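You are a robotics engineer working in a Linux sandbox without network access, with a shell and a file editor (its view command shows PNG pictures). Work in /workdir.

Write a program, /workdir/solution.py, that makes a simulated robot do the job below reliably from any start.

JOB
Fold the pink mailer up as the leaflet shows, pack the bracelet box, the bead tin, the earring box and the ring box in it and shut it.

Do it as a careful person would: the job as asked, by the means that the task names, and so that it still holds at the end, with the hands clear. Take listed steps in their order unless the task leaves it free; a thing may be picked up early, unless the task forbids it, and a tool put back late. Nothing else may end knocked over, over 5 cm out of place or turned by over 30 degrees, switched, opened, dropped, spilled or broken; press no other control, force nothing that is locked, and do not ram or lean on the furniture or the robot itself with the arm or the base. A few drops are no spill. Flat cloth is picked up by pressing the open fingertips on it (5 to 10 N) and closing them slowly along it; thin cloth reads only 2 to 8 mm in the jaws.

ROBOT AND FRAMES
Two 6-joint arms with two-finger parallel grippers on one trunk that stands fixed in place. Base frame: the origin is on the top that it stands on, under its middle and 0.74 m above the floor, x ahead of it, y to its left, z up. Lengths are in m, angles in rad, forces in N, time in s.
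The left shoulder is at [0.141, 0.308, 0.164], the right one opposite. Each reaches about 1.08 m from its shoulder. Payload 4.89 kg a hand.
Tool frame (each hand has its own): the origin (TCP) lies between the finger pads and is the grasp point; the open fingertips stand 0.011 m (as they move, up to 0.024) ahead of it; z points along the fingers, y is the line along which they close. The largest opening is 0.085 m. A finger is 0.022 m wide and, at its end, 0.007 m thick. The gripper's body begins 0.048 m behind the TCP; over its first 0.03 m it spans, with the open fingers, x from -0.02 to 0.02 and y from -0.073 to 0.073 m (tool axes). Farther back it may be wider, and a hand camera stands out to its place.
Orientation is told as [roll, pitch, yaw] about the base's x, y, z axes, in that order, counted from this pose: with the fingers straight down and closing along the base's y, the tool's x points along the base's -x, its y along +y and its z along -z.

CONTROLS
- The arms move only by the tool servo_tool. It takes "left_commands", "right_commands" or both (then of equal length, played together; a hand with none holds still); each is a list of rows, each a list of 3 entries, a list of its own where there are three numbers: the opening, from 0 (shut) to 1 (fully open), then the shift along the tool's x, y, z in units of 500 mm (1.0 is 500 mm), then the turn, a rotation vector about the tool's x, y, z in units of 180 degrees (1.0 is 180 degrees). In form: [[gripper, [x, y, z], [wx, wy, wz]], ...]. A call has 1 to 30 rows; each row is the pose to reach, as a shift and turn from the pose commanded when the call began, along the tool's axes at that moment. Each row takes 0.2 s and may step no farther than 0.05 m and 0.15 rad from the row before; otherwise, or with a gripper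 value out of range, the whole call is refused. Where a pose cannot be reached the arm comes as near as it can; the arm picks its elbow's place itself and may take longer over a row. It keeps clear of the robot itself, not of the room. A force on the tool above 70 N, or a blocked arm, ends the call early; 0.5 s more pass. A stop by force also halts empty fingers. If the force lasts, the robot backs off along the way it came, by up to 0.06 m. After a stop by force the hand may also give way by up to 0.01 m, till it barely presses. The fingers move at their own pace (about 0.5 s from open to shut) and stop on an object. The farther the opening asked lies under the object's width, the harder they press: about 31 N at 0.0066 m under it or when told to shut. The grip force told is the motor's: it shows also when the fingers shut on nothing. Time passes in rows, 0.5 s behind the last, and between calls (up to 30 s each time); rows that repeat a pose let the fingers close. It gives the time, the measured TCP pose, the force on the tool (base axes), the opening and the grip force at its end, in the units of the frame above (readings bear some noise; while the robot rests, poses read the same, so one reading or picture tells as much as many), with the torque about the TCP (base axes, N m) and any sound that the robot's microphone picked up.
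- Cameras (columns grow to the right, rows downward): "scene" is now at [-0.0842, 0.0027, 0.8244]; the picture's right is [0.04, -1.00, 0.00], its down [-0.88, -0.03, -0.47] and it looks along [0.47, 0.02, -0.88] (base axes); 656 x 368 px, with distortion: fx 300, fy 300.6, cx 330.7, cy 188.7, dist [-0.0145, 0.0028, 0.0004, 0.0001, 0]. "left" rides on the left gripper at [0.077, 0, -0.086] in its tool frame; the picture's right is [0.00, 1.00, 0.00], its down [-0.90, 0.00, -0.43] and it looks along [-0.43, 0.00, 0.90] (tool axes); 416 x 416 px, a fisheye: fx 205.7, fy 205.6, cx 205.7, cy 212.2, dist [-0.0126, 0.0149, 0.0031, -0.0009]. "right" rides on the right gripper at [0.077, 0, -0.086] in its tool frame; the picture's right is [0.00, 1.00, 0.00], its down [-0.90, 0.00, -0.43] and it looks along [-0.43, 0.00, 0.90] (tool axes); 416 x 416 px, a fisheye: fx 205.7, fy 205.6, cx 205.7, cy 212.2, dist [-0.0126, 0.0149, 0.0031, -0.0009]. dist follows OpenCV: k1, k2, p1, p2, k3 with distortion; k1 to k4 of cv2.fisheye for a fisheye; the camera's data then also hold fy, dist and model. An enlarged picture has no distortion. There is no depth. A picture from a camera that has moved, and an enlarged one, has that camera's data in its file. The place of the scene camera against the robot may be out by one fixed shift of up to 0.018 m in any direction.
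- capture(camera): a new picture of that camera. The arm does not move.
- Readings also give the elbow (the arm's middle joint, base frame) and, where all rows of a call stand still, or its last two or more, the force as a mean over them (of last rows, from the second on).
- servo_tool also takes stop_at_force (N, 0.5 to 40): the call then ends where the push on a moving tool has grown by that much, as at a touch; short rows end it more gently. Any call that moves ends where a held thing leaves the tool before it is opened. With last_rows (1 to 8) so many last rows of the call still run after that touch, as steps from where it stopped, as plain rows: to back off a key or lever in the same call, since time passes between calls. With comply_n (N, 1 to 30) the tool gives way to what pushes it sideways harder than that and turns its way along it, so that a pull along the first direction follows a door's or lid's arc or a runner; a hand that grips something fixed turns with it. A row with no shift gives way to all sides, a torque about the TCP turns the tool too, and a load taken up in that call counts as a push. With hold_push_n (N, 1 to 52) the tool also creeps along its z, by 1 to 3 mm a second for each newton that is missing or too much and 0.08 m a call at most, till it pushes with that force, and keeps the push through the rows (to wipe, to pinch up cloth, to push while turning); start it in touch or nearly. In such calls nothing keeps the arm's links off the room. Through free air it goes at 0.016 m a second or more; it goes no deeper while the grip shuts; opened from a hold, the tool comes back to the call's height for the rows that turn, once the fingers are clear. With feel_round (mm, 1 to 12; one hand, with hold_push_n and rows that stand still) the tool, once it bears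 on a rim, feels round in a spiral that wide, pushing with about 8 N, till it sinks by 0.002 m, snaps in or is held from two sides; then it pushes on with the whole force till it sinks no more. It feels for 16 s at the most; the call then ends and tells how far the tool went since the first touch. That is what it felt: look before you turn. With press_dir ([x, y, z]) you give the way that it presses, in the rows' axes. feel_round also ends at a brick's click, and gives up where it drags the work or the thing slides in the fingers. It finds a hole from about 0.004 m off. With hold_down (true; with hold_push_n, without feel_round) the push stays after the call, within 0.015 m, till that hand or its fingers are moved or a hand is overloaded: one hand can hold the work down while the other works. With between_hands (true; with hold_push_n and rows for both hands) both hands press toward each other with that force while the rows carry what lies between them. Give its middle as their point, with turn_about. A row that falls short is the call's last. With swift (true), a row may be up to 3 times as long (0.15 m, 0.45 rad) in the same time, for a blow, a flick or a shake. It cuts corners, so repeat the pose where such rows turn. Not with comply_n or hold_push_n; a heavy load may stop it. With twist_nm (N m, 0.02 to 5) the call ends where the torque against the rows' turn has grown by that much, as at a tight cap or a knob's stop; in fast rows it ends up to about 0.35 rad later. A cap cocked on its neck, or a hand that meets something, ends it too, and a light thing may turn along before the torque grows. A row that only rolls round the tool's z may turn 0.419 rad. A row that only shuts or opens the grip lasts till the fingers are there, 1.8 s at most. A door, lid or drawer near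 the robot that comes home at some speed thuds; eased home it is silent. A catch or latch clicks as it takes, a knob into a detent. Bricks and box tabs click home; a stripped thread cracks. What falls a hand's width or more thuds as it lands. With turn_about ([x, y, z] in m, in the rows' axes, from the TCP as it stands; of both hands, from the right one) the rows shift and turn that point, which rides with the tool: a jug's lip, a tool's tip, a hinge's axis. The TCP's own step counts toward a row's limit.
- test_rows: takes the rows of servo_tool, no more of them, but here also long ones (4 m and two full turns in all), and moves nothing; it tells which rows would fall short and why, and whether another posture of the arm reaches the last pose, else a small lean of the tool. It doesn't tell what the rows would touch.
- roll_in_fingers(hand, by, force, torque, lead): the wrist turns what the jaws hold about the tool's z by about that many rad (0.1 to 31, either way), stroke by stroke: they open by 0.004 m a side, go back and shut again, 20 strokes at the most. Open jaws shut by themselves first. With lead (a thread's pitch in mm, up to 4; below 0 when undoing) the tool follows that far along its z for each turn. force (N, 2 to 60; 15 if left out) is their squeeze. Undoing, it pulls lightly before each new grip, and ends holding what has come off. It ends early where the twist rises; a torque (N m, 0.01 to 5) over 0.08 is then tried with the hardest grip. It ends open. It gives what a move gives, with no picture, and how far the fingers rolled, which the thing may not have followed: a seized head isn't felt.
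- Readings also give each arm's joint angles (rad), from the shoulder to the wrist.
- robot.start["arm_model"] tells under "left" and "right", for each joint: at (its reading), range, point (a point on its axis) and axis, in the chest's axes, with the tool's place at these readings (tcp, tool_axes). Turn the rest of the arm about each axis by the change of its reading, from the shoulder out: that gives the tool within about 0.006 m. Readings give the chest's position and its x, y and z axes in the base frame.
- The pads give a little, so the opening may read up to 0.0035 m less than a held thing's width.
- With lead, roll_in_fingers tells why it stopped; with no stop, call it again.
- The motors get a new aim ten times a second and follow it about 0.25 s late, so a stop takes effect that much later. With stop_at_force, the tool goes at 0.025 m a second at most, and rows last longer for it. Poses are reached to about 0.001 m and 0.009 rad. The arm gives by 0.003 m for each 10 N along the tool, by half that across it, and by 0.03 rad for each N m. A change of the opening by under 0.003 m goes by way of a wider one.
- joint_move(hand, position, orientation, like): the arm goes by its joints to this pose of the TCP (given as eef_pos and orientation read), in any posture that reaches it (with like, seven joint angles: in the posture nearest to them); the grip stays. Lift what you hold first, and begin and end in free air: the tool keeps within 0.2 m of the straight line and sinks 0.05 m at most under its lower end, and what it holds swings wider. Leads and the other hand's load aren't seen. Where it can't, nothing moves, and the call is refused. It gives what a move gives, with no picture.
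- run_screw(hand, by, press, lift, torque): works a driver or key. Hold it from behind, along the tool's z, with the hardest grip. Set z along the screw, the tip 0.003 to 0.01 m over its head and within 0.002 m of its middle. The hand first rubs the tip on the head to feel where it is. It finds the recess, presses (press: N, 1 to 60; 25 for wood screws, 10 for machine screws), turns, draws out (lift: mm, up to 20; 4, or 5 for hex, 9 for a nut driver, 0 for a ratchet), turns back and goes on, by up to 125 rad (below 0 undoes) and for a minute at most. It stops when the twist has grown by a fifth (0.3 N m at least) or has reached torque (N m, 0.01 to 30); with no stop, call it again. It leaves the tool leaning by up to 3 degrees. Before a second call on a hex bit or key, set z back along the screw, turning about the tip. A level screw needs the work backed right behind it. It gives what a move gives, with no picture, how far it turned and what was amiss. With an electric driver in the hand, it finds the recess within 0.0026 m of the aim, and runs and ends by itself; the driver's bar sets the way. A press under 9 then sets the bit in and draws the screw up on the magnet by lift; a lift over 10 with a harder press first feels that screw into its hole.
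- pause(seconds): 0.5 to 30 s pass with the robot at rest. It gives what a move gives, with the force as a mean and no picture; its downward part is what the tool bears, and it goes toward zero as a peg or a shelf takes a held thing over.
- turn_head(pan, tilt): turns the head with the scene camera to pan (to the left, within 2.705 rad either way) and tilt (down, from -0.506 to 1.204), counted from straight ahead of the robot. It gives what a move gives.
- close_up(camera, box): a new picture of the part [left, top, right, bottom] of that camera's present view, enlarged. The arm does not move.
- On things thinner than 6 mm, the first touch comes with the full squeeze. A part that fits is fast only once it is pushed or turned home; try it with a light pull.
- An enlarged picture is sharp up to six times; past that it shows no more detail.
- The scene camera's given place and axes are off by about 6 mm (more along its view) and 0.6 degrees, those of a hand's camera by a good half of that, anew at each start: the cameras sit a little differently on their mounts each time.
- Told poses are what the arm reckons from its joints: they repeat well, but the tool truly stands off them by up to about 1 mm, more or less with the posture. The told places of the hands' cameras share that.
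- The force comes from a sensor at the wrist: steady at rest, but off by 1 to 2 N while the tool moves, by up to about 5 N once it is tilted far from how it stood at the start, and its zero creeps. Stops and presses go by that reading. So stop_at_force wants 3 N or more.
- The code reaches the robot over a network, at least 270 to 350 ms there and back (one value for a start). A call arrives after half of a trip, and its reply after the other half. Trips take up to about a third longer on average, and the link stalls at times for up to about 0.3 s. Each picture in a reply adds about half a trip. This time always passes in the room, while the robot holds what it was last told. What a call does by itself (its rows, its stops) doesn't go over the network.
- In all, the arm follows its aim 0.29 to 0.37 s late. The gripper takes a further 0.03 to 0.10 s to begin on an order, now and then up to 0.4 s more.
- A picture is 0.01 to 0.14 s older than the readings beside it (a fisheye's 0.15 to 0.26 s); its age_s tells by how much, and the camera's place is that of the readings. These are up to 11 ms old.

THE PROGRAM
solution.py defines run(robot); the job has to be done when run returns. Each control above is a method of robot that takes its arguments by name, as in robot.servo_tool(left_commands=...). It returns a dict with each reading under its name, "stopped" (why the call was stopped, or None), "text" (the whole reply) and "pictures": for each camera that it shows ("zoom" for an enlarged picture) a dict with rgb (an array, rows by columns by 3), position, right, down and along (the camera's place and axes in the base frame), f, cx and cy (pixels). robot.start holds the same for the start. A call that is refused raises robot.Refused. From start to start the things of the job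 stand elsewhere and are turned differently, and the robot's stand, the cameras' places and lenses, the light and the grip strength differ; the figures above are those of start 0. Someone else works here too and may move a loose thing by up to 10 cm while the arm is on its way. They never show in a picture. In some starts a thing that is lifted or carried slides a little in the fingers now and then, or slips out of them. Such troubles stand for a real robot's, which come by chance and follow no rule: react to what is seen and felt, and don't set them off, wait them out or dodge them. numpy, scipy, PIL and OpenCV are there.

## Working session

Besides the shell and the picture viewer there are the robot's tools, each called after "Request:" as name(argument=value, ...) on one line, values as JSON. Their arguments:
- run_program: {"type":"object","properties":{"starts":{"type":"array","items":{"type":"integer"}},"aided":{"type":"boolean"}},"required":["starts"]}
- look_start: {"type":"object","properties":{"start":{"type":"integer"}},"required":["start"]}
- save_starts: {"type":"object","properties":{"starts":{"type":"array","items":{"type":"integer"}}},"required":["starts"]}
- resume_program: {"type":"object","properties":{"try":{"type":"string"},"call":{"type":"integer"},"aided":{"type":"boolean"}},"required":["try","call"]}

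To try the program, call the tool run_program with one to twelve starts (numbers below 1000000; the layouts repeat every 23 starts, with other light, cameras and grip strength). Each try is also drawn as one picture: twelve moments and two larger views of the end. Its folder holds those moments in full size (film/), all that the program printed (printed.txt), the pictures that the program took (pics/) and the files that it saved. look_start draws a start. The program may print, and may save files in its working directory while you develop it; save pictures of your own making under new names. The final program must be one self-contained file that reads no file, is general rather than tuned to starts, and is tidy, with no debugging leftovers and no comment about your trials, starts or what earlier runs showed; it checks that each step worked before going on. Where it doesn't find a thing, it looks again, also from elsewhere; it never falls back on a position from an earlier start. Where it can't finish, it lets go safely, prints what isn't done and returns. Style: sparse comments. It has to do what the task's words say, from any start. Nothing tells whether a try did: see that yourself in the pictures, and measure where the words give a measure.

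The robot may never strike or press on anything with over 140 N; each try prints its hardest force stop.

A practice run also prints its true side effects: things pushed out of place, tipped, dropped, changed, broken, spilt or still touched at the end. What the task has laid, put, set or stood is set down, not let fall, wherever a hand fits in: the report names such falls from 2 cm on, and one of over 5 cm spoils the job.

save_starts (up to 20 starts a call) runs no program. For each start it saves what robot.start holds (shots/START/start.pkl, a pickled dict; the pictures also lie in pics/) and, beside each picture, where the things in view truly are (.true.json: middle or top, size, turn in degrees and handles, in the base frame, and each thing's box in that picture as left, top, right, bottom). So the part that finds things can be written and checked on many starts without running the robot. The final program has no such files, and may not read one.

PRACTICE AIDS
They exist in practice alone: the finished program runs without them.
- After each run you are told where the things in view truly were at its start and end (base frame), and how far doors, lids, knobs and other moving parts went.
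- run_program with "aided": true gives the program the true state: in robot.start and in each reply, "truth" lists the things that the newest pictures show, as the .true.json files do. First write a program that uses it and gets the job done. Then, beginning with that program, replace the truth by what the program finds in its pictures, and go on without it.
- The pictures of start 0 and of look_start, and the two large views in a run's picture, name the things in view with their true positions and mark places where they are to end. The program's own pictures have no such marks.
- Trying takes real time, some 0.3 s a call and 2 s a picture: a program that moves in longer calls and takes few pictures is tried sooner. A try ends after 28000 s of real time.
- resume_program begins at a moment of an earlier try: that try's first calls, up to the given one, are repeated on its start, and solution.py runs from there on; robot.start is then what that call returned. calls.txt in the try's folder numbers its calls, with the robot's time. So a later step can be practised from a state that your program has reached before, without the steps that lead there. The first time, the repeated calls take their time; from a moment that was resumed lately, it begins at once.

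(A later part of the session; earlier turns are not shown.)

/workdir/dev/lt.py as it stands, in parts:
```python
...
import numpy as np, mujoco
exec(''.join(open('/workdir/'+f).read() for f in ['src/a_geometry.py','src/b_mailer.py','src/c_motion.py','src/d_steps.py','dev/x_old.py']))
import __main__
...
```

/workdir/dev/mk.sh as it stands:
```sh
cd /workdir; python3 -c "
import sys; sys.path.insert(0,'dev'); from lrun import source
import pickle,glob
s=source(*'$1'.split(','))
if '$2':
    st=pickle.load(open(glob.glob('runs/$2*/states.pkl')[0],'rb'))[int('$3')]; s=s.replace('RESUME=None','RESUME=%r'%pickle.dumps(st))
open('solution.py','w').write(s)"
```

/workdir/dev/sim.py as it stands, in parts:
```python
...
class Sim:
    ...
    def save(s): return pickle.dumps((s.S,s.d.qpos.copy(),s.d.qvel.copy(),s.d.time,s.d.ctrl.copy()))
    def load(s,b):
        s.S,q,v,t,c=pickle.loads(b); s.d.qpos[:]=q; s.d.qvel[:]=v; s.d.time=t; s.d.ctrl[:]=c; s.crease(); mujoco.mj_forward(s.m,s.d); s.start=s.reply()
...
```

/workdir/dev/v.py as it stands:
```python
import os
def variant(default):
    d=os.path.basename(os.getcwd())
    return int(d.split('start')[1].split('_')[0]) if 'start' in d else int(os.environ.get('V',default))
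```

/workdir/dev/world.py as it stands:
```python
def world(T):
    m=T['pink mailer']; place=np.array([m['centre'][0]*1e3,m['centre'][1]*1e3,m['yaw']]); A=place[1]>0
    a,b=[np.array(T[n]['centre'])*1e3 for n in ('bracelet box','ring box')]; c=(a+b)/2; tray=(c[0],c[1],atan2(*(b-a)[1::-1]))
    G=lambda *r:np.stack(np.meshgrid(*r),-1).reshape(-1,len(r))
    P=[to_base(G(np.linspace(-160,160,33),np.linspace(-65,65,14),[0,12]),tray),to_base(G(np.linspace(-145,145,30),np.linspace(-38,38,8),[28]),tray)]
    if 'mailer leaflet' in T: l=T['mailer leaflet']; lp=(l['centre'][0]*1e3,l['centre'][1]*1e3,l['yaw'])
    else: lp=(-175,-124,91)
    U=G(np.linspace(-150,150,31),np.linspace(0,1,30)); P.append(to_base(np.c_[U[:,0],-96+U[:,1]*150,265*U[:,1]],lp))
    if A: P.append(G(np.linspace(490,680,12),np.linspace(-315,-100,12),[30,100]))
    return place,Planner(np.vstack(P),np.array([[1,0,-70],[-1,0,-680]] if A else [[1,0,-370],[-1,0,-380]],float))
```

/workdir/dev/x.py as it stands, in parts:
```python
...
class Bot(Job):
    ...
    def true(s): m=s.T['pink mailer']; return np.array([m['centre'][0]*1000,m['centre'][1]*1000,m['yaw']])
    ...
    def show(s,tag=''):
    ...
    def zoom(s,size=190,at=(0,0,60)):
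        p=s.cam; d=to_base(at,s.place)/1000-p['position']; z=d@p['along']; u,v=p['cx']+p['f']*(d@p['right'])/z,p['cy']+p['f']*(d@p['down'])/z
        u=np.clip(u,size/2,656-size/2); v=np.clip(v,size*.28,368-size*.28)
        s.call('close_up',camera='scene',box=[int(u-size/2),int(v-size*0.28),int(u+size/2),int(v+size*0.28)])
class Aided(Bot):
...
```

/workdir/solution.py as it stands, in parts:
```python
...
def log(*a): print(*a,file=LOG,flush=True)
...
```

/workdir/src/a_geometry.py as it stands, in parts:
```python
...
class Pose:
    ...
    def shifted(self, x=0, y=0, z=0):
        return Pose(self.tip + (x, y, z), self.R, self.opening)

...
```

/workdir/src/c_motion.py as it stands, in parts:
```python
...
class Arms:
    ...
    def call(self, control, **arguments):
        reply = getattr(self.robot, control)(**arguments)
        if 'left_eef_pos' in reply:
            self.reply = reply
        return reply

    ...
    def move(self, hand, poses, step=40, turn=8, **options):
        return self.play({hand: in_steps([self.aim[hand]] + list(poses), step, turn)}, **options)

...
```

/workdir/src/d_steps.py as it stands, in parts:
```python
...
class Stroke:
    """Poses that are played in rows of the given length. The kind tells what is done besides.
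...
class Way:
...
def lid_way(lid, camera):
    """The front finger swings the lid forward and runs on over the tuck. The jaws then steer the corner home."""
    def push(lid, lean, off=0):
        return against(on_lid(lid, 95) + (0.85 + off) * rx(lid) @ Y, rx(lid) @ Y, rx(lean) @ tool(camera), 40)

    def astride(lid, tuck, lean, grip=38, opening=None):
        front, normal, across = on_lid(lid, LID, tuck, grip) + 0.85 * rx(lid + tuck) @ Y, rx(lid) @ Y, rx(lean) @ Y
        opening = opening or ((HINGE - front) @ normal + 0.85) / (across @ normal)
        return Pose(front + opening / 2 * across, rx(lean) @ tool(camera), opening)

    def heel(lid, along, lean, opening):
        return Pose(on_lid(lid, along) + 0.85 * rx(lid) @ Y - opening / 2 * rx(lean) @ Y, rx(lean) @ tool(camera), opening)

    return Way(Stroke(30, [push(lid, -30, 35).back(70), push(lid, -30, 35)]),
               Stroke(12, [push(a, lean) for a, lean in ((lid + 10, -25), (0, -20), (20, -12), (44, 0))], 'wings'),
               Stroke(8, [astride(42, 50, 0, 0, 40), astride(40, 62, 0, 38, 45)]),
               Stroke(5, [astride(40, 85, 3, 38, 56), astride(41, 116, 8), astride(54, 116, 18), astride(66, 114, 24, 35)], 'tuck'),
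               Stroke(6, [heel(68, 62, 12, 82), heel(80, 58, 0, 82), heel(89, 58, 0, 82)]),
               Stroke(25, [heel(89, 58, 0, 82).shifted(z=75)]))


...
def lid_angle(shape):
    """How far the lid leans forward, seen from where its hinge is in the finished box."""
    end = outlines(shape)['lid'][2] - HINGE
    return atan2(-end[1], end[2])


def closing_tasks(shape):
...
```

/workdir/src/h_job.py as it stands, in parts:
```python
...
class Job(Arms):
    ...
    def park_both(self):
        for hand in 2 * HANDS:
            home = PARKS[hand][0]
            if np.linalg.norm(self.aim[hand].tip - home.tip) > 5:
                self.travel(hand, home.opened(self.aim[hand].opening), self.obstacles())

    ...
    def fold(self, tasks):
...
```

```bash
cd /workdir; cut -c1-210 runs/034_start12/log.txt | grep -v -E " travel |taken|times; it" | sed -n '9,200p'
```

```text
145 follow t462/60 [0 1 1 0] liw=91 lwt=90 | l[-84.   -0.2  21.5] F[-6.5 -3.9 35. ] w6
    > heard: click, click
146 follow t464/64 [0 1 1 0]  | l[-84.6  -0.2  19.5] F[-0.3 -0.9 -0.4] w22
147 follow t466/67 [0 1 1 0]  | l[-84.1  -0.3  99.9] F[ 0.1 -0.8  0.2] w22
148 let_go t467/71 [0 1 1 0]  | r[ 92.2  24.7 116.3] F[ 0.  -0.8 -0.5] w0
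   place [ 285. -137.  -77.]
back=91 lid=-30 tuck=0
== right inner wall
152 take_wall t477/87 [0 0 1 0]  | l[-46.3 -56.6  28.4] F[ 1.1  0.  -1. ] w34
153 take_wall t480/91 [0 0 1 0] fw=90 | l[-45.8 -56.5  28.3] F[ 1.   1.  -0.1] w2
154 follow t482/96 [0 0 1 0] row=49 | r[188.1  -0.3  47.9] F[ 0.4 -1.1 -0.2] w50
155 follow t484/103 [0 0 1 0] riw=3 row=88 rwt=3 | r[117.8   0.1  81.2] F[ 0.4 -1.7 -0.7] w50
156 follow t487/110 [0 0 1 0] rfe=90 riw=11 row=90 rwt=65 | r[69.   0.1 63.9] F[ 0.5 -1.7  1. ] w42
157 follow t488/117 [0 0 1 0] rwt=101 | r[69.1 -0.1 45.8] F[ 0.1 -0.8  1.6] w36
158 follow t493/133 [0 0 1 0] riw=108 rwt=72 | r[83.5  0.9 25.3] F[0.8 1.2 3.1] w6
159 follow t495/140 [0 0 1 0] riw=89 rwt=92 | r[83.5  1.6 20.2] F[ 0.4 -4.6 34.6] w6
    > heard: click, click
160 follow t496/144 [0 0 1 0]  | r[83.3 -0.4 19.9] F[ 0.2 -0.5 -0.6] w22
161 follow t498/149 [0 0 1 0]  | r[ 83.3   0.5 100. ] F[ 0.1  0.1 -0.8] w22
162 let_go t500/152 [0 0 1 0]  | l[-46.  -56.5  28.6] F[ 0.8  0.2 -1.5] w30
163 let_go t501/153 [0 0 1 0]  | l[-72.6 -56.1  93.4] F[ 0.8  0.  -1.1] w30
   place [ 285. -137.  -77.]
back=91 lid=-30 tuck=0
== right wing -27.80288264670199
167 take_lid t511/169 [0 0 1 0]  | l[-55.5 104.1 155.1] F[ 1.1  1.2 -0.2] w64
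168 take_lid t513/172 [0 0 1 0]  | l[-53.3 102.6 151.8] F[1.2 3.3 3.9] w2
169 take_lid t515/178 [1 -1 1 0] l=-13 | l[-52.6  73.7 162. ] F[0.1 1.1 4.5] w2
170 follow t518/183 [1 -1 1 0]  | r[122.3  92.3 127.8] F[-0.3 -1.4 -0.3] w12
171 follow t519/186 [1 -2 1 -1] rlw=27 | r[118.   73.7 130.7] F[-0.2 -0.1 -0.4] w30
172 follow t521/188 [0 -3 1 -1] rlw=59 | r[106.3  63.9 132.7] F[ 0.4 -0.4  0. ] w50
173 follow t522/191 [1 -2 1 -1] rlw=89 | r[ 87.9  59.  133.6] F[ 0.7 -1.  -0.4] w58
174 follow t524/193 [1 -2 1 -1] rlw=114 | r[ 70.3  59.7 134. ] F[ 1.4 -1.8 -0.4] w58
175 follow t525/195 [1 -2 1 -1] rlw=132 tf=2 | r[ 59.7  60.2 133.4] F[ 0.6 -1.8 -0.3] w48
176 follow t528/200 [2 -1 1 0] rlw=172 | r[ 59.6  67.9 132.5] F[-0.1 -3.9  0.2] w8
177 follow t531/204 [2 -1 1 0] rlw=94 | r[151.3  63.4 194.9] F[-0.8 -1.6 -0.2] w60
178 let_go t533/207 [3 -12 1 3] l=-23 | l[-53.4  72.6 159.8] F[ 0.8  0.4 -0.7] w64
179 let_go t535/208 [3 -12 1 3]  | l[-82.3  86.9 238.7] F[ 1.1 -0.1 -1.4] w64
   place [ 274. -143.  -74.]
back=91 lid=-23 tuck=1
== left wing -21.470911888608214
183 take_lid t540/216 [0 0 1 0]  | r[ 53.7  94.5 160.3] F[-0.  -0.7 -0.3] w64
184 take_lid t543/220 [0 0 1 0]  | r[ 52.   92.9 156.4] F[0.3 0.3 2. ] w2
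185 take_lid t545/224 [0 0 1 0] l=-12 | r[ 52.   73.7 162.1] F[-1.1  0.7  5.7] w2
186 follow t548/228 [0 0 1 0]  | l[-123.    91.5  127.3] F[ 1.6  1.5 -2.4] w12
187 follow t549/231 [1 -1 1 1] llw=26 | l[-118.9   73.4  130.4] F[ 1.4  2.1 -2.1] w30
188 follow t551/233 [1 -1 1 1] llw=57 | l[-107.3   62.8  132.2] F[-0.1  1.8 -1.8] w50
189 follow t552/236 [1 -1 1 0] llw=85 | l[-89.2  59.3 132.6] F[-0.1  0.9 -1.8] w58
190 follow t554/239 [1 -1 1 0] llw=112 | l[-70.9  58.5 132.7] F[ 0.5  0.5 -2.2] w58
191 follow t555/241 [1 -1 1 0] llw=129 | l[-60.9  60.3 132.9] F[-0.1  0.7 -2.5] w48
192 follow t557/246 [0 0 1 0] llw=172 | l[-60.6  66.9 131.4] F[ 2.3 -1.5 -1.8] w6
193 follow t560/252 [1 -1 1 0] llw=91 | l[-152.3   63.3  194.4] F[ 1.8  1.1 -2.7] w59
194 let_go t562/256 [-1 -7 1 -2] l=-23 | r[ 51.9  73.2 161. ] F[-0.1 -0.8 -0.4] w64
195 let_go t564/258 [-1 -7 1 -2]  | r[ 80.5  86.8 238.9] F[-0.5 -1.1 -1.6] w64
   place [ 267. -144.  -76.]
back=91 lid=-23 tuck=2
== tuck -20.968700205268018
200 hold_down t575/275 [0 0 1 0]  | r[96.1 -8.1 67.2] F[ 0.1 -1.2  0.3] w50
201 hold_down t577/278 [0 0 1 0]  | r[93.1 -8.1 60.3] F[ 0.9 -1.7  1.7] w50
203 follow t580/286 [-1 0 1 0]  | l[ -1.1  99.3 176.5] F[0.7 0.2 0.7] w60
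204 follow t583/290 [-1 0 1 0]  | l[ -0.8  99.2 176.9] F[ 0.8 -0.1  0. ] w4
205 follow t584/294 [-1 0 1 0] l=-28 tf=13 | l[ -0.7 108.2 172.4] F[ 2.4 -1.6  0.4] w5
206 follow t586/298 [-1 0 1 0] l=-35 tf=32 | l[ -0.8 117.4 166.4] F[ 1.4 -1.   2.2] w5
207 follow t587/302 [-1 0 1 0] l=-42 tf=52 | l[ -0.6 124.  158.6] F[-0.3 -1.3  2.4] w4
208 follow t588/306 [-1 0 1 0] l=-47 tf=70 | l[ -1.  130.9 147.8] F[-0.5 -1.9  1.4] w4
209 follow t590/309 [-1 0 1 0] l=-50 tf=84 | l[ -0.7 137.9 136.2] F[-2.1 -0.7  3.5] w4
210 follow t593/318 [-1 0 1 0] l=-30 tf=42 | l[ -1.3  92.6 229.6] F[-0.6 -0.6 -0.6] w40
212 let_go t596/322 [-1 0 1 0]  | l[ -0.4  92.6 230.6] F[-0.6 -1.2 -0.3] w40 r[115.1  -8.3 114.7] F[-0.7 -1.3 -0.5] w50
    > stopped in row 3 (right hand): the held thing left the tool; the commanded pose is now the measured one
212 let_go t596/322 [-1 0 1 0]  | l[ -0.4  92.6 230.6] F[-0.6 -1.2 -0.3] w40 r[115.1  -8.3 114.7] F[-0.7 -1.3 -0.5] w50
   place [ 267. -143.  -76.]
back=91 lid=-30 tuck=42
== lid -28.355258778421863
217 hold_down t609/347 [0 0 1 0]  | l[-96.6  -7.8  67.7] F[ 0.4  0.3 -1. ] w50
218 hold_down t610/348 [0 0 1 0]  | l[-93.1  -8.4  60.3] F[ 0.2  0.  -0.5] w50
220 follow t614/357 [1 1 1 0]  | r[ -0.6 155.9 115.7] F[-0.2  1.5  0.2] w41
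221 follow t616/363 [1 1 1 0] l=-17 | r[ -0.6 111.4 140. ] F[ 0.   1.3 -0.9] w40
222 follow t618/368 [2 0 1 0] l=0 | r[ -0.7  82.1 147.8] F[ 0.1  1.8 -0.5] w40
223 follow t620/372 [2 0 1 0] l=19 | r[ -0.3  51.4 145.3] F[ 0.1  1.6 -0.4] w40
224 follow t621/378 [2 0 1 0] l=43 | r[ -0.7  17.8 131.2] F[-0.3  1.2  0.4] w40
225 follow t623/383 [2 0 1 0]  | r[ -0.3   2.9 144. ] F[0.4 1.  0.2] w41
226 follow t625/390 [2 0 1 0] l=46 tf=44 | r[ -0.5 -28.8 138.9] F[0.2 0.7 0.5] w44
227 follow t627/394 [2 0 1 0] l=43 tf=78 | r[ -0.6 -17.9 126.6] F[ 1.3 -1.8  1.9] w56
228 follow t629/398 [2 0 1 0] tf=117 | r[ -0.7 -10.8 113.2] F[ 0.2 -2.   2.5] w43
229 follow t630/402 [2 0 1 0] l=52 | r[ -0.7 -19.1  95.8] F[-0.3 -0.2  3.2] w44
230 follow t632/407 [2 0 1 0] l=65 | r[ -0.9 -24.5  80.3] F[-0.2  0.7  3.1] w42
231 follow t635/413 [2 0 1 0] l=58 tf=70 | r[ -0.8 -38.7  83. ] F[-0.3  5.1  8.4] w85
232 follow t637/419 [2 0 1 0] l=54 tf=68 | r[ -0.8 -35.4  91.6] F[ 5.4 -0.8 38.6] w85
233 follow t639/424 [2 0 1 0] l=60 | r[ -0.8 -33.8  87.7] F[ 6.1 -0.9 49.8] w85
235 follow t642/431 [4 -7 1 -3] l=34 tf=66 | l[-90.1  -8.8  59.7] F[ 0.7 -2.9 15.5] w51 r[  0.5 -43.2 137.4] F[ 0.1  0.1 -0.4] w80
    > stopped in row 3 (left hand): the held thing left the tool; the commanded pose is now the measured one
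235 follow t642/431 [4 -7 1 -3]  | l[-90.1  -8.8  59.7] F[ 0.7 -2.9 15.5] w51 r[  0.5 -43.2 137.4] F[ 0.1  0.1 -0.4] w80
236 let_go t643/433 [4 -7 1 -4]  | l[-115.3   -8.7  109.7] F[ 0.8  0.  -1.2] w50
   place [ 261. -149.  -80.]
back=91 lid=34 tuck=66
241 end t657/462 [0 0 1 0]  | r[289.7  68.2 328.2] F[0.4 0.2 0.3] w80
```

```bash
cd /workdir; python3 - <<'E'
p='src/d_steps.py'; s=open(p).read()
s=s.replace("astride(41, 116, 8), astride(54, 116, 18), astride(66, 114, 24, 35)], 'tuck'),","astride(41, 116, 8, 38, 43), astride(54, 116, 18, 38, 43),\n                          astride(68, 112, 24, 35, 43)], 'tuck'),")
s=s.replace("""[heel(68, 62, 12, 82), heel(80, 58, 0, 82), heel(89, 58, 0, 82)]),
               Stroke(25, [heel(89, 58, 0, 82).shifted(z=75)]))""","""[heel(73, 80, 12, 43), heel(82, 80, 0, 43), heel(92, 80, 0, 43)], 'set'),
               Stroke(25, [heel(90, 80, 0, 43).shifted(z=75)]))""")
open(p,'w').write(s)
E
cat > dev/e4.py <<'E'
class Fine(Aided):
    def follow(s,hand,way):
        for st in way.strokes:
            for p in [[p] for p in st.poses] if st.step<=12 else [st.poses]: s.move(hand,p,st.step)
            if st.kind=='set': s.call('pause',seconds=9); s.show('set')
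    def locate(s):
        s.shape.update({k:v for k,v in s.angles.items() if k in('back','lid','tuck')}); Aided.locate(s); log(' '.join('%s=%.0f'%(k,v) for k,v in s.shape.items() if k in('back','lid','tuck')))
BOT=Fine
def script(b):
    b.locate()
    T=closing_tasks(b.shape); log('==',T[3].name,lid_angle(b.shape)); b.fold(T[3:])
    b.call('pause',seconds=5); b.show('5s'); b.park_both(); b.zoom(130); b.show('end'); log(b.angles)
E
grep -n "^21[2-6]" runs/034_start12/log.txt | cut -c1-100; sed -n 210,218p runs/034_start12/calls.txt; dev/mk.sh v.py,e4.py 034_start12 213
```

```text
89:212 let_go t596/322 [-1 0 1 0]  | l[ -0.4  92.6 230.6] F[-0.6 -1.2 -0.3] w40 r[115.1  -8.3 114.7]
91:212 let_go t596/322 [-1 0 1 0]  | l[ -0.4  92.6 230.6] F[-0.6 -1.2 -0.3] w40 r[115.1  -8.3 114.7]
95:215 travel t604/339 [0 0 1 0]  | l[-116.    -8.2  116.3] F[ 1.1  0.6 -0.5] w50
97:216 travel t608/345 [0 0 1 0]  | r[ -0.3 191.2 176.2] F[-0.3  1.4 -0.3] w41
210 593.1 s servo_tool
211 594.6 s servo_tool
212 595.8 s servo_tool
213 596.1 s close_up
214 600.8 s servo_tool
215 604.3 s servo_tool
216 607.6 s servo_tool
217 609.1 s servo_tool
218 610.5 s servo_tool
```

Request:
resume_program(try="034_start12", call=213, aided=true)

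```text
start 12: the program ran to its end; ended at 667 s after 28 calls; force stops 0; side effects: none; picture: runs/035_start12/film.png
truly, at the start (base frame, m): pink mailer middle [0.247, -0.132, 0.001], turned 93.0 degrees; bracelet box middle [0.273, 0.222, 0.016], turned -104.0 degrees; pink mailer inside top [0.243, -0.133, 0.002], turned 93.0 degrees; bead tin middle [0.198, 0.238, 0.017], turned -107.0 degrees; earring box middle [0.12, 0.255, 0.017], turned -98.0 degrees; ring box middle [0.042, 0.273, 0.017], turned -106.0 degrees; pink mailer right front ear middle [0.327, -0.02, 0.001], turned to -0.0 degrees (shut 90.0, open 0.0); pink mailer front wall middle [0.334, -0.128, 0.001], turned to 0.0 degrees (shut 90.0, open 0.0); pink mailer right outer wall middle [0.242, -0.016, 0.001], turned to -0.0 degrees (shut 90.0, open 0.0); pink mailer right wall top middle [0.24, 0.018, 0.001], turned to 0.0 degrees (shut 90.0, open 0.0); pink mailer left front ear middle [0.338, -0.236, 0.001], turned to -0.0 degrees (shut 90.0, open 0.0); pink mailer right inner wall middle [0.239, 0.051, 0.001], turned to 0.0 degrees (shut 90.0, open 0.0); pink mailer left outer wall middle [0.253, -0.249, 0.001], turned to -0.0 degrees (shut 90.0, open 0.0); pink mailer right back ear middle [0.157, -0.028, 0.001], turned to 0.0 degrees (shut 90.0, open 0.0); pink mailer back wall middle [0.16, -0.137, 0.001], turned to -0.0 degrees (shut 90.0, open 0.0); pink mailer left wall top middle [0.255, -0.283, 0.001], turned to 0.0 degrees (shut 90.0, open 0.0)
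truly, at the end (base frame, m): pink mailer middle [0.267, -0.147, 0.001], turned -76.0 degrees; bracelet box middle [0.273, 0.222, 0.016], turned -104.0 degrees; pink mailer inside top [0.271, -0.146, 0.002], turned -76.0 degrees; bead tin middle [0.198, 0.238, 0.017], turned -107.0 degrees; earring box middle [0.12, 0.255, 0.017], turned -98.0 degrees; ring box middle [0.042, 0.273, 0.017], turned -106.0 degrees; pink mailer right wall top middle [0.288, -0.228, 0.063], turned to 92.3 degrees (shut 90.0, open 0.0); pink mailer right outer wall middle [0.289, -0.23, 0.032], turned to 89.6 degrees (shut 90.0, open 0.0); pink mailer right lid wing middle [0.286, -0.221, 0.038], turned to 93.6 degrees (shut 90.0, open 0.0); pink mailer right back ear middle [0.318, -0.22, 0.03], turned to 89.5 degrees (shut 90.0, open 0.0); pink mailer right inner wall middle [0.287, -0.225, 0.032], turned to 87.1 degrees (shut 90.0, open 0.0); pink mailer right front ear middle [0.257, -0.236, 0.031], turned to 89.5 degrees (shut 90.0, open 0.0); pink mailer lid middle [0.267, -0.147, 0.061], turned to 91.0 degrees (shut 90.0, open 0.0); pink mailer back wall middle [0.321, -0.133, 0.032], turned to 91.1 degrees (shut 90.0, open 0.0); pink mailer front wall middle [0.212, -0.161, 0.032], turned to 89.2 degrees (shut 90.0, open 0.0); pink mailer tuck flap middle [0.214, -0.161, 0.031], turned to 88.6 degrees (shut 90.0, open 0.0)
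truly, parts that move: pink mailer right front ear turns from 90 (shut) to 0 (open) degrees: -0 at the start, -0 to 90 on the way, 89.5 at the end; pink mailer front wall turns from 90 (shut) to 0 (open) degrees: 0 at the start, 0 to 90 on the way, 89.2 at the end; pink mailer right outer wall turns from 90 (shut) to 0 (open) degrees: -0 at the start, -0 to 90.4 on the way, 89.6 at the end; pink mailer right wall top turns from 90 (shut) to 0 (open) degrees: 0 at the start, 0 to 101.4 on the way, 92.3 at the end; pink mailer left front ear turns from 90 (shut) to 0 (open) degrees: -0 at the start, -0 to 90 on the way, 89.5 at the end; pink mailer right inner wall turns from 90 (shut) to 0 (open) degrees: 0 at the start, 0 to 108 on the way, 87.1 at the end; pink mailer left outer wall turns from 90 (shut) to 0 (open) degrees: -0 at the start, -0 to 90.4 on the way, 89.6 at the end; pink mailer right back ear turns from 90 (shut) to 0 (open) degrees: 0 at the start, 0 to 90 on the way, 89.5 at the end
```

```bash
cd /workdir; cut -c1-600 runs/035_start12/log.txt | grep -v -E " travel |taken|times; it"; ls runs/035_start12/pics
```

```text
   place [ 267. -143.  -76.]
back=91 lid=-30 tuck=42
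== lid -28.355258778421863
217 hold_down t609/18 [0 0 1 0]  | l[-96.2  -7.9  67.8] F[ 0.4  0.3 -1. ] w50
218 hold_down t610/20 [0 0 1 0]  | l[-93.7  -8.4  60.2] F[0.8 0.1 0. ] w50
220 follow t615/31 [4 -1 1 1]  | r[ -0.6 155.9 115.7] F[-0.7  1.2 -0.5] w41
221 follow t617/39 [4 -1 1 1] l=-18 | r[ -0.7 111.5 140.3] F[-0.1  1.9 -0.9] w40
222 follow t619/46 [4 -1 1 1] l=-1 | r[ -0.8  82.2 147.7] F[-0.   2.  -0.9] w40
223 follow t620/53 [4 -1 1 1] l=19 | r[ -0.7  50.8 146.3] F[-0.   1.6 -0.5] w40
224 follow t622/60 [4 -1 1 1] l=42 | r[ -0.7  17.9 131. ] F[-0.3  1.1  0.6] w40
225 follow t624/67 [4 -1 1 1]  | r[ -0.5   2.4 144.1] F[0.2 1.2 0.4] w40
226 follow t626/75 [4 -1 1 0] l=46 tf=44 | r[ -0.5 -28.7 138.6] F[0.3 0.8 0.7] w44
227 follow t628/83 [4 -1 1 0] l=44 tf=79 | r[ -0.7 -18.5 126.4] F[ 0.7 -1.5  2.1] w57
228 follow t630/88 [4 -1 1 0] tf=120 | r[ -0.3 -10.6 113.7] F[ 0.3 -2.2  2.5] w43
229 follow t632/93 [4 -1 1 1] l=52 tf=118 | r[ -0.7 -19.6  95.4] F[ 0.4 -0.6  2.1] w44
230 follow t634/99 [5 -1 1 1] l=68 tf=115 | r[ -0.7 -26.8  77.1] F[ 0.  -0.6  3.1] w44
231 follow t635/105 [5 -1 1 0] l=72 tf=103 | r[ -1.1 -41.1  81.3] F[0.6 0.9 0.7] w43
232 follow t637/110 [5 -1 1 0] l=81 tf=98 | r[ -0.9 -44.4  74. ] F[0.5 1.1 1.2] w43
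233 follow t638/117 [5 -1 1 0] l=91 tf=89 | r[ -1.  -44.5  60.6] F[ 0.1 -0.9  4.4] w43
234 set t648/139 [5 -1 1 0]  | r[ -0.9 -44.5  60.6] F[ 0.7 -1.1  4.6] w43
235 follow t650/143 [5 -1 1 0]  | r[ -1.  -45.2 137.4] F[-0.   0.2 -0.4] w43
237 let_go t653/148 [4 -1 1 0]  | l[-115.3   -8.8  113.3] F[ 0.3  0.2 -1.7] w50 r[  0.  -45.1 138.4] F[-0.3 -0.1 -0.6] w43
    > stopped in row 3 (left hand): the held thing left the tool; the commanded pose is now the measured one
237 let_go t653/148 [4 -1 1 0]  | l[-115.3   -8.8  113.3] F[ 0.3  0.2 -1.7] w50 r[  0.  -45.1 138.4] F[-0.3 -0.1 -0.6] w43
   place [ 267. -147.  -76.]
back=91 lid=91 tuck=89
238 5s t659/155 [0 0 1 0]  | l[-119.2   -7.8  113.4] F[ 0.5  0.2 -1.7] w50 r[ -3.6 -44.4 138.9] F[ 0.   0.1 -0.4] w43
241 end t666/169 [0 0 1 0]  | r[291.9  43.4 330. ] F[-0.3  0.2 -0.4] w43
{('front ear', 1): 89.5, 'front': 89.2, ('outer', 1): 89.6, ('top', 1): 92.3, ('front ear', -1): 89.5, ('inner', 1): 87.1, ('outer', -1): 89.6, ('back ear', 1): 89.5, 'back': 91.1, ('top', -1): 89.6, 'lid': 91.0, ('wing', 1): 93.6, ('back ear', -1): 89.5, ('wing', -1): 91.2, ('inner', -1): 89.8, 'tuck': 88.6}
252_zoom.json
252_zoom.png
282_zoom.json
282_zoom.png
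```

View /workdir/runs/035_start12/pics/282_zoom.png

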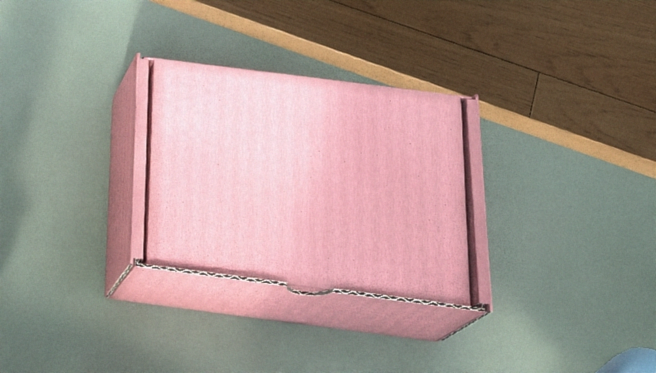

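```bash
cd /workdir; cp -r src /tmp/src_035; mkdir -p bak; cp -r src bak/src_035; ls runs/035_start12 runs/035_start12/film; python3 -c "
import json
for t in json.load(open('shots/12/pics/000_scene.true.json'))['things']:
    if not t['name'].startswith('pink mailer ') or 'inside' in t['name']: print(t)
print(json.load(open('shots/12/pics/000_scene.true.json')).keys())
print(json.load(open('shots/12/pics/000_scene.json')))
print(json.load(open('shots/12/pics/000_left.json')))
"
```

```text
runs/035_start12:
calls.txt
film
film.png
log.txt
pics
printed.txt
solution.py
states.pkl

runs/035_start12/film:
00_435s.png
01_461s.png
02_461s.png
03_487s.png
04_513s.png
05_540s.png
06_540s.png
07_571s.png
08_604s.png
09_637s.png
10_637s.png
11_667s.png
{'name': 'pink mailer', 'centre': [0.247, -0.132, 0.001], 'size': [0.171, 0.112, 0.002], 'yaw': 93.0, 'tilt': 0, 'foot_top_z': [0.0, 0.002], 'box': [392, 203, 464, 262]}
{'name': 'bracelet box', 'centre': [0.273, 0.222, 0.016], 'size': [0.077, 0.047, 0.02], 'yaw': -104.0, 'tilt': 0, 'foot_top_z': [0.006, 0.026], 'box': [295, 161, 327, 190]}
{'name': 'pink mailer inside', 'top': [0.243, -0.133, 0.002], 'size': [0.132, 0.086], 'yaw': 93.0}
{'name': 'bead tin', 'centre': [0.198, 0.238, 0.017], 'size': [0.056, 0.056, 0.022], 'yaw': -107.0, 'tilt': 0, 'foot_top_z': [0.006, 0.028], 'box': [284, 185, 304, 207]}
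{'name': 'earring box', 'centre': [0.12, 0.255, 0.017], 'size': [0.052, 0.052, 0.022], 'yaw': -98.0, 'tilt': 0, 'foot_top_z': [0.006, 0.028], 'box': [262, 205, 289, 232]}
{'name': 'ring box', 'centre': [0.042, 0.273, 0.017], 'size': [0.042, 0.042, 0.021], 'yaw': -106.0, 'tilt': 0, 'foot_top_z': [0.006, 0.027], 'box': [245, 231, 269, 254]}
dict_keys(['time_s', 'things'])
{'position': [-0.0941, 0.0271, 0.8208], 'right': [0.3805, -0.9248, 0.0], 'down': [-0.836, -0.344, -0.4275], 'along': [0.3953, 0.1627, -0.904], 'f': 314.7, 'cx': 330.7, 'cy': 188.7, 'fy': 315.4, 'dist': [-0.0145, 0.0028, 0.0004, 0.0001, 0], 'model': 'radial', 'age_s': 0.035}
{'position': [0.3769, 0.568, 0.3237], 'right': [0.0011, 1.0, 0.0002], 'down': [0.9031, -0.001, 0.4295], 'along': [0.4295, -0.0003, -0.9031], 'f': 205.7, 'cx': 205.7, 'cy': 212.2, 'fy': 205.6, 'dist': [-0.0126, 0.0149, 0.0031, -0.0009], 'model': 'fisheye', 'age_s': 0.211}
```

```bash
cd /workdir; ls pics | head -50; ls runs/00*/pics | head -60
```

```text
runs/003_start6/pics:
000_left.json
000_left.png
000_right.json
000_right.png
000_scene.json
000_scene.png
001_zoom.json
001_zoom.png
002_zoom.json
002_zoom.png
003_zoom.json
003_zoom.png
004_zoom.json
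004_zoom.png
005_zoom.json
005_zoom.png
006_zoom.json
006_zoom.png
007_zoom.json
007_zoom.png
008_zoom.json
008_zoom.png

runs/004_start2/pics:
000_left.json
000_left.png
000_right.json
000_right.png
000_scene.json
000_scene.png

runs/005_start12/pics:
000_left.json
000_left.png
000_right.json
000_right.png
000_scene.json
000_scene.png
003_left.json
003_left.png
004_right.json
004_right.png
005_scene.json
005_scene.png

runs/006_start12/pics:
000_left.json
000_left.png
000_right.json
000_right.png
000_scene.json
000_scene.png
008_zoom.json
008_zoom.png
010_zoom.json
010_zoom.png
013_zoom.json
013_zoom.png
015_zoom.json
```

```bash
cd /workdir; python3 -c "
from PIL import Image; import glob
f=sorted(glob.glob('runs/003_start6/pics/*zoom.png')); W=Image.new('RGB',(1640,920))
for i,p in enumerate(f):
    im=Image.open(p); im.thumbnail((410,460)); W.paste(im,((i%4)*410,(i//4)*460)); print(p,Image.open(p).size)
W.save('m1.png')"
```

```text
runs/003_start6/pics/001_zoom.png (656, 373)
runs/003_start6/pics/002_zoom.png (656, 373)
runs/003_start6/pics/003_zoom.png (656, 373)
runs/003_start6/pics/004_zoom.png (656, 373)
runs/003_start6/pics/005_zoom.png (656, 373)
runs/003_start6/pics/006_zoom.png (656, 373)
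runs/003_start6/pics/007_zoom.png (656, 373)
runs/003_start6/pics/008_zoom.png (656, 373)
```

View /workdir/m1.png

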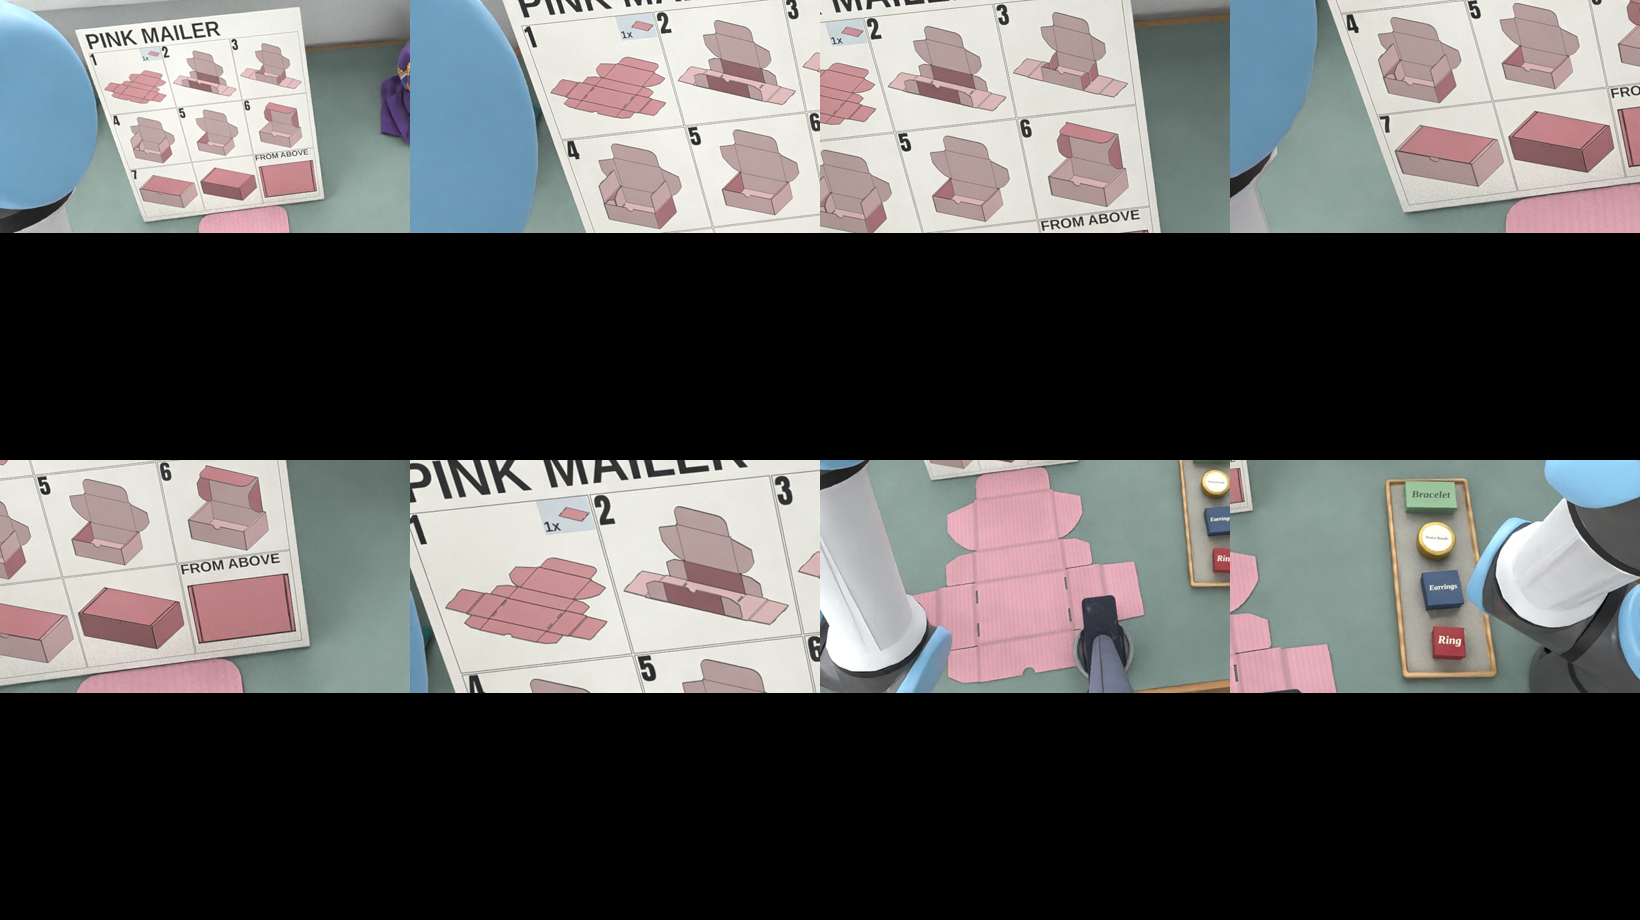

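```bash
cd /workdir; grep -n -i -E "pad|heel|knuckle|palm|cam" dev/sim.py | cut -c1-260 | head -30; cat dev/why.py dev/clear.py dev/py; nproc
```

```text
27:def xml(things,mu_pad,mu_card,mu_table):
47:<geom name="{h} pad{s}" type="box" pos="0 {s*.0035} {-.01875}" size=".011 .0035 .01875" contype="2" conaffinity="5" friction="{mu_pad}" priority="1" rgba=".7 .7 .7 1" mass=".001"/>
49:<geom name="{h} heel{s}" type="box" pos="0 {s*.0165} -.046" size=".0135 .0155 .008" {c}/></body>
54:<geom name="{h} palm" type="box" pos="0 0 -.07" size=".016 .02 .022" {c}/><geom name="{h} palm2" type="box" pos="0 0 -.082" size=".018 .042 .014" {c}/>
56:<geom name="{h} box" type="box" pos="-.044 0 -.096" size=".011 .017 .019" {c}/><geom name="{h} cam" type="box" pos=".082 0 -.096" euler="0 -25.5 0" size=".013 .013 .013" {c}/>
85:    def __init__(s,start=12,mailer=None,free=False,mu_pad=1.2,mu_card=0.6,mu_table=0.7,keep=0.57,stiff=1.0,rev=25,hard=0.12):
91:        s.m=m=mujoco.MjModel.from_xml_string(xml(th,mu_pad,mu_card,mu_table)); s.d=d=mujoco.MjData(m); s.keep=keep; s.rev=np.radians(rev)
149:                    if c.dist<0 and any(x.split()[-1].rstrip('-1') in ('pad','back','heel','inner','outer','palm','palm2','body','wrist','box','cam','stalk') and x.split()[0] in HANDS and len(x.split())==2 for x in g) or (c.dist<0 and g[0]!='table' and set
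176:    def capture(s,camera): return s.reply()
177:    def close_up(s,camera,box): return s.reply()
188:        odd=sorted(t for t in s.touched if not any(x.endswith(' pad') for x in t))
from plan import *
names=['sh']*3+['up']*len(UPPER_ARM)+['el']*3+['fo']*len(FOREARM)+['w1']*5+['w2']*3+['ba']*6+['mount']*5+['kn']*2+['fi']*6
def why(P,h,poses,place,card):
    ps=[p.placed(place) for p in poses]; q=joints(h,ps); B=balls(h,q,np.array([p.opening for p in ps])); outer,radii=B[:,OUTBOARD-5:],RADII[OUTBOARD-5:]
    c=card.query(to_local(np.nan_to_num(B[:,:LINKS]),place))[0]-RADII[:LINKS]-6
    T=dict(joint=10*np.minimum(q-JOINT_MIN,JOINT_MAX-q).min(1),self=gaps(outer,radii,B[:,:INBOARD],RADII[:INBOARD])-30,ped=gaps(outer,radii,PEDESTAL[h],PEDESTAL_RADII)-28,post=gaps(B,RADII,POST_BALLS,POST_RADII)-16,table=(B[:,:GRIPPER,2]-RADII[:GRIPPER]).min(1)-40,things=room_to(P.tree,B[:,OUTBOARD:],RADII[OUTBOARD:])-3,card=c.min(1))
    return ' '.join('%s=%.0f@%d%s'%(k,v.min(),v.argmin(),names[c[v.argmin()].argmin()] if k=='card' else 'q%d'%(np.minimum(q-JOINT_MIN,JOINT_MAX-q)[v.argmin()].argmin()+1) if k=='joint' else '') for k,v in T.items() if not v.min()>15)
def explain(P,task,shape,place,hands=HANDS,top=3):
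    shapes=[shape]+[{**shape,**s} for s in task.shapes]; card=functools.cache(lambda *d:cKDTree(rim(shapes[slice(*d)]))); pl=np.array(place,float)
    print(task.name,pl.round(),'card',P.card_room(shapes,pl[None]).round(),'rate',P.rate(task,shape,pl[None])[0].round())
    for h in hands:
        r=[min(P.arm_room(h,s.poses,pl[None],card(*s.during))[0][0] for s in w.strokes) for w in task.ways]
        for i in np.argsort(r)[::-1][:top]: print('  ',h,'way',i,'%.0f'%r[i],'|'.join(why(P,h,s.poses,pl,card(*s.during)) for s in task.ways[i].strokes))
        print('     holds by other',['%.0f %s'%(P.arm_room(OTHER[h],x.poses,pl[None],card(0,None))[0][0],why(P,OTHER[h],x.poses,pl,card(0,None))) for x in task.holds])
"""gripper against card, in the mailer's frame, with the MuJoCo shapes"""
from plan import *
import mujoco, sim as S
from scipy.spatial.transform import Rotation as Rot
M=mujoco.MjModel.from_xml_string(S.xml({'pink mailer':dict(centre=[0,0],yaw=0)},1,1,1)); D=mujoco.MjData(M)
NM={'front wall':'front','back wall':'back','lid':'lid','tuck flap':'tuck'}
for n,s in (('right',1),('left',-1)):
    for a,b in (('front ear','front ear'),('back ear','back ear'),('lid wing','wing'),('outer wall','outer'),('wall top','top'),('inner wall','inner')): NM[n+' '+a]=(b,s)
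def setshape(shape):
    for n,k in NM.items(): D.joint(n).qpos[0]=np.radians(shape.get(k,0))
def sethand(h,p):
    a=M.joint(h).qposadr[0]; D.qpos[a:a+3]=p.tcp/1000; D.qpos[a+3:a+7]=Rot.from_matrix(p.R).as_quat(scalar_first=True); y=p.opening/2000
    for s in (1,-1):
        tz=S.tipz(2*y)
        for j,v in (('f',y),('z',tz),('i',np.arcsin((y-.006)/.05715)),('oy',y+.025),('oz',tz-.044),('o',np.radians(40-42*(y/.0426)**1.1))): D.joint(f'{h}{j}{s}').qpos[0]=v
GN=[M.geom(i).name for i in range(M.ngeom)]
HG={h:[i for i,n in enumerate(GN) if n.startswith(h+' ') and n not in NM] for h in HANDS}
CG=[i for i,n in enumerate(GN) if n in NM or n in('base','table')]
def ab(n): return ''.join(w[0] for w in n.split()) if ' ' in n else n
def gap(poses,shapes,limit=8,other=None,skip=()):
    out={}
    for shape in shapes if isinstance(shapes,list) else [shapes]:
        setshape(shape)
        for i,p in enumerate(poses):
            sethand('right',p); sethand('left',other or Pose((0,0,900),DOWN)); mujoco.mj_kinematics(M,D)
            for g in HG['right']:
                part=GN[g][6:].rstrip('-1')
                for c in CG+(HG['left'] if other else []):
                    k=(ab(GN[c]) if c in CG else 'HAND',part)
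                    if k[0] in skip or k in skip or (k[0] in skip and part in('pad','back')): continue
                    d=1000*mujoco.mj_geomDistance(M,D,g,c,0.03,None)
                    if d<limit and d<out.get(k[0],(99,))[0] and abs(d)>1e-9: out[k[0]]=(d,part,i)
    return ' '.join('%s/%s=%.0f@%d'%(k,v[1],v[0],v[2]) for k,v in out.items())
def dense(poses,step=12): return poses[:1]+in_steps(poses,step)
#!/bin/bash
cd ${AT:-/workdir}; PYTHONPATH=$PYTHONPATH:/workdir/dev OMP_NUM_THREADS=1 OPENBLAS_NUM_THREADS=1 exec python3 "$@"
2
```

```bash
cd /workdir; (dev/py dev/plan.py 1 3 5 6 7 9 10 > /tmp/pa.txt 2>&1 &) ; timeout 570 dev/py dev/plan.py 11 13 15 17 18 20 21 > /tmp/pb.txt 2>&1; cat /tmp/pa.txt /tmp/pb.txt
```

```text
1 [  56  175 -106] fw:l90(4)
    carry l 3->[  96  155 -116] bw:r01(7)
    carry l 7->[216 135 -86] rbe:r03(22) rfe:r13(15) row:r02(17)
    carry r 19->[316 155  94] lbe:r04(13) lfe:r14(8) low:r04(13) liw:r00(13)
    carry l 8->[236  75 164] riw:l04(25) 58s
3 [ 41 151 -83] shove r->[ 34 202 -83] fw:l12(11)
    carry l 4->[  74  162 -113] bw:r21(2)
    carry l 7->[114 162 -53] rbe:r03(25) rfe:r13(7) row:r03(25)
    carry l 14->[294 182  77] lbe:r02(16) lfe:r22(25) low:r02(25)
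    carry l 3->[294 142  87] liw:r00(17)
    carry l 8->[274  22 157] riw:l04(22) 67s
5 [ 96 150 -95] shove l->[ 99 185 -95] fw:l90(12)
    carry l 5->[ 99 145 -65] bw:r62(3)
    carry l 12->[ 319  225 -105] rbe:r13(6) rfe:r03(6) row:r02(6) lbe:l10(6) lfe:l10(6) low:l00(6) liw:l00(6) riw:r04(12) 19s
11 [ 94 168 -83] shove l->[ 89 203 -83] fw:l92(10) FAILED no hand can take the mailer 1s
13 [ 44 156 -96] shove r->[ 47 191 -96] fw:l92(14)
    carry l 21->[ 267  151 -266] bw:l02(6)
    carry r 8->[ 147  151 -336] rbe:r04(18) rfe:r04(10) row:r14(9)
    carry r 13->[ 227  -88 -456] lbe:l02(14) lfe:l02(10) low:l02(14) liw:l00(15)
    carry l 5->[ 267  -68 -416] riw:r04(20) 61s
15 [ 74 153 -85] shove l->[ 69 204 -85] fw:l92(11) FAILED no hand can take the mailer 2s
17 [  71  172 -111] fw:l90(2) FAILED no hand can take the mailer 2s
18 [ 78 163 -60] shove l->[ 51 208 -60] fw:l52(6)
    carry l 18->[252 168  90] bw:l52(2)
    carry r 18->[192 148 -60] rbe:r13(16) rfe:r23(24) row:r03(10)
    carry l 17->[272 168 100] lbe:r02(16) lfe:r12(12) low:r02(6)
    carry l 9->[252   8  30] liw:r01(14)
    carry l 8->[212  28 -40] riw:r04(16) 68s
20 [ 85 157 -73] shove l->[ 67 214 -73] fw:l42(8)
    carry l 17->[267 154  87] bw:l52(7)
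    carry r 12->[ 87 134 -13] rbe:r05(13) rfe:r25(17) row:r15(17) lbe:l00(5) lfe:l30(22)
    carry r 3->[127 134 -13] low:l00(16)
    carry r 10->[ 267  154 -103] liw:l00(13) riw:r04(10) 44s
21 [ 73 159 -81] shove l->[ 64 210 -81] fw:l92(13) FAILED found no place for the back wall 4s
```

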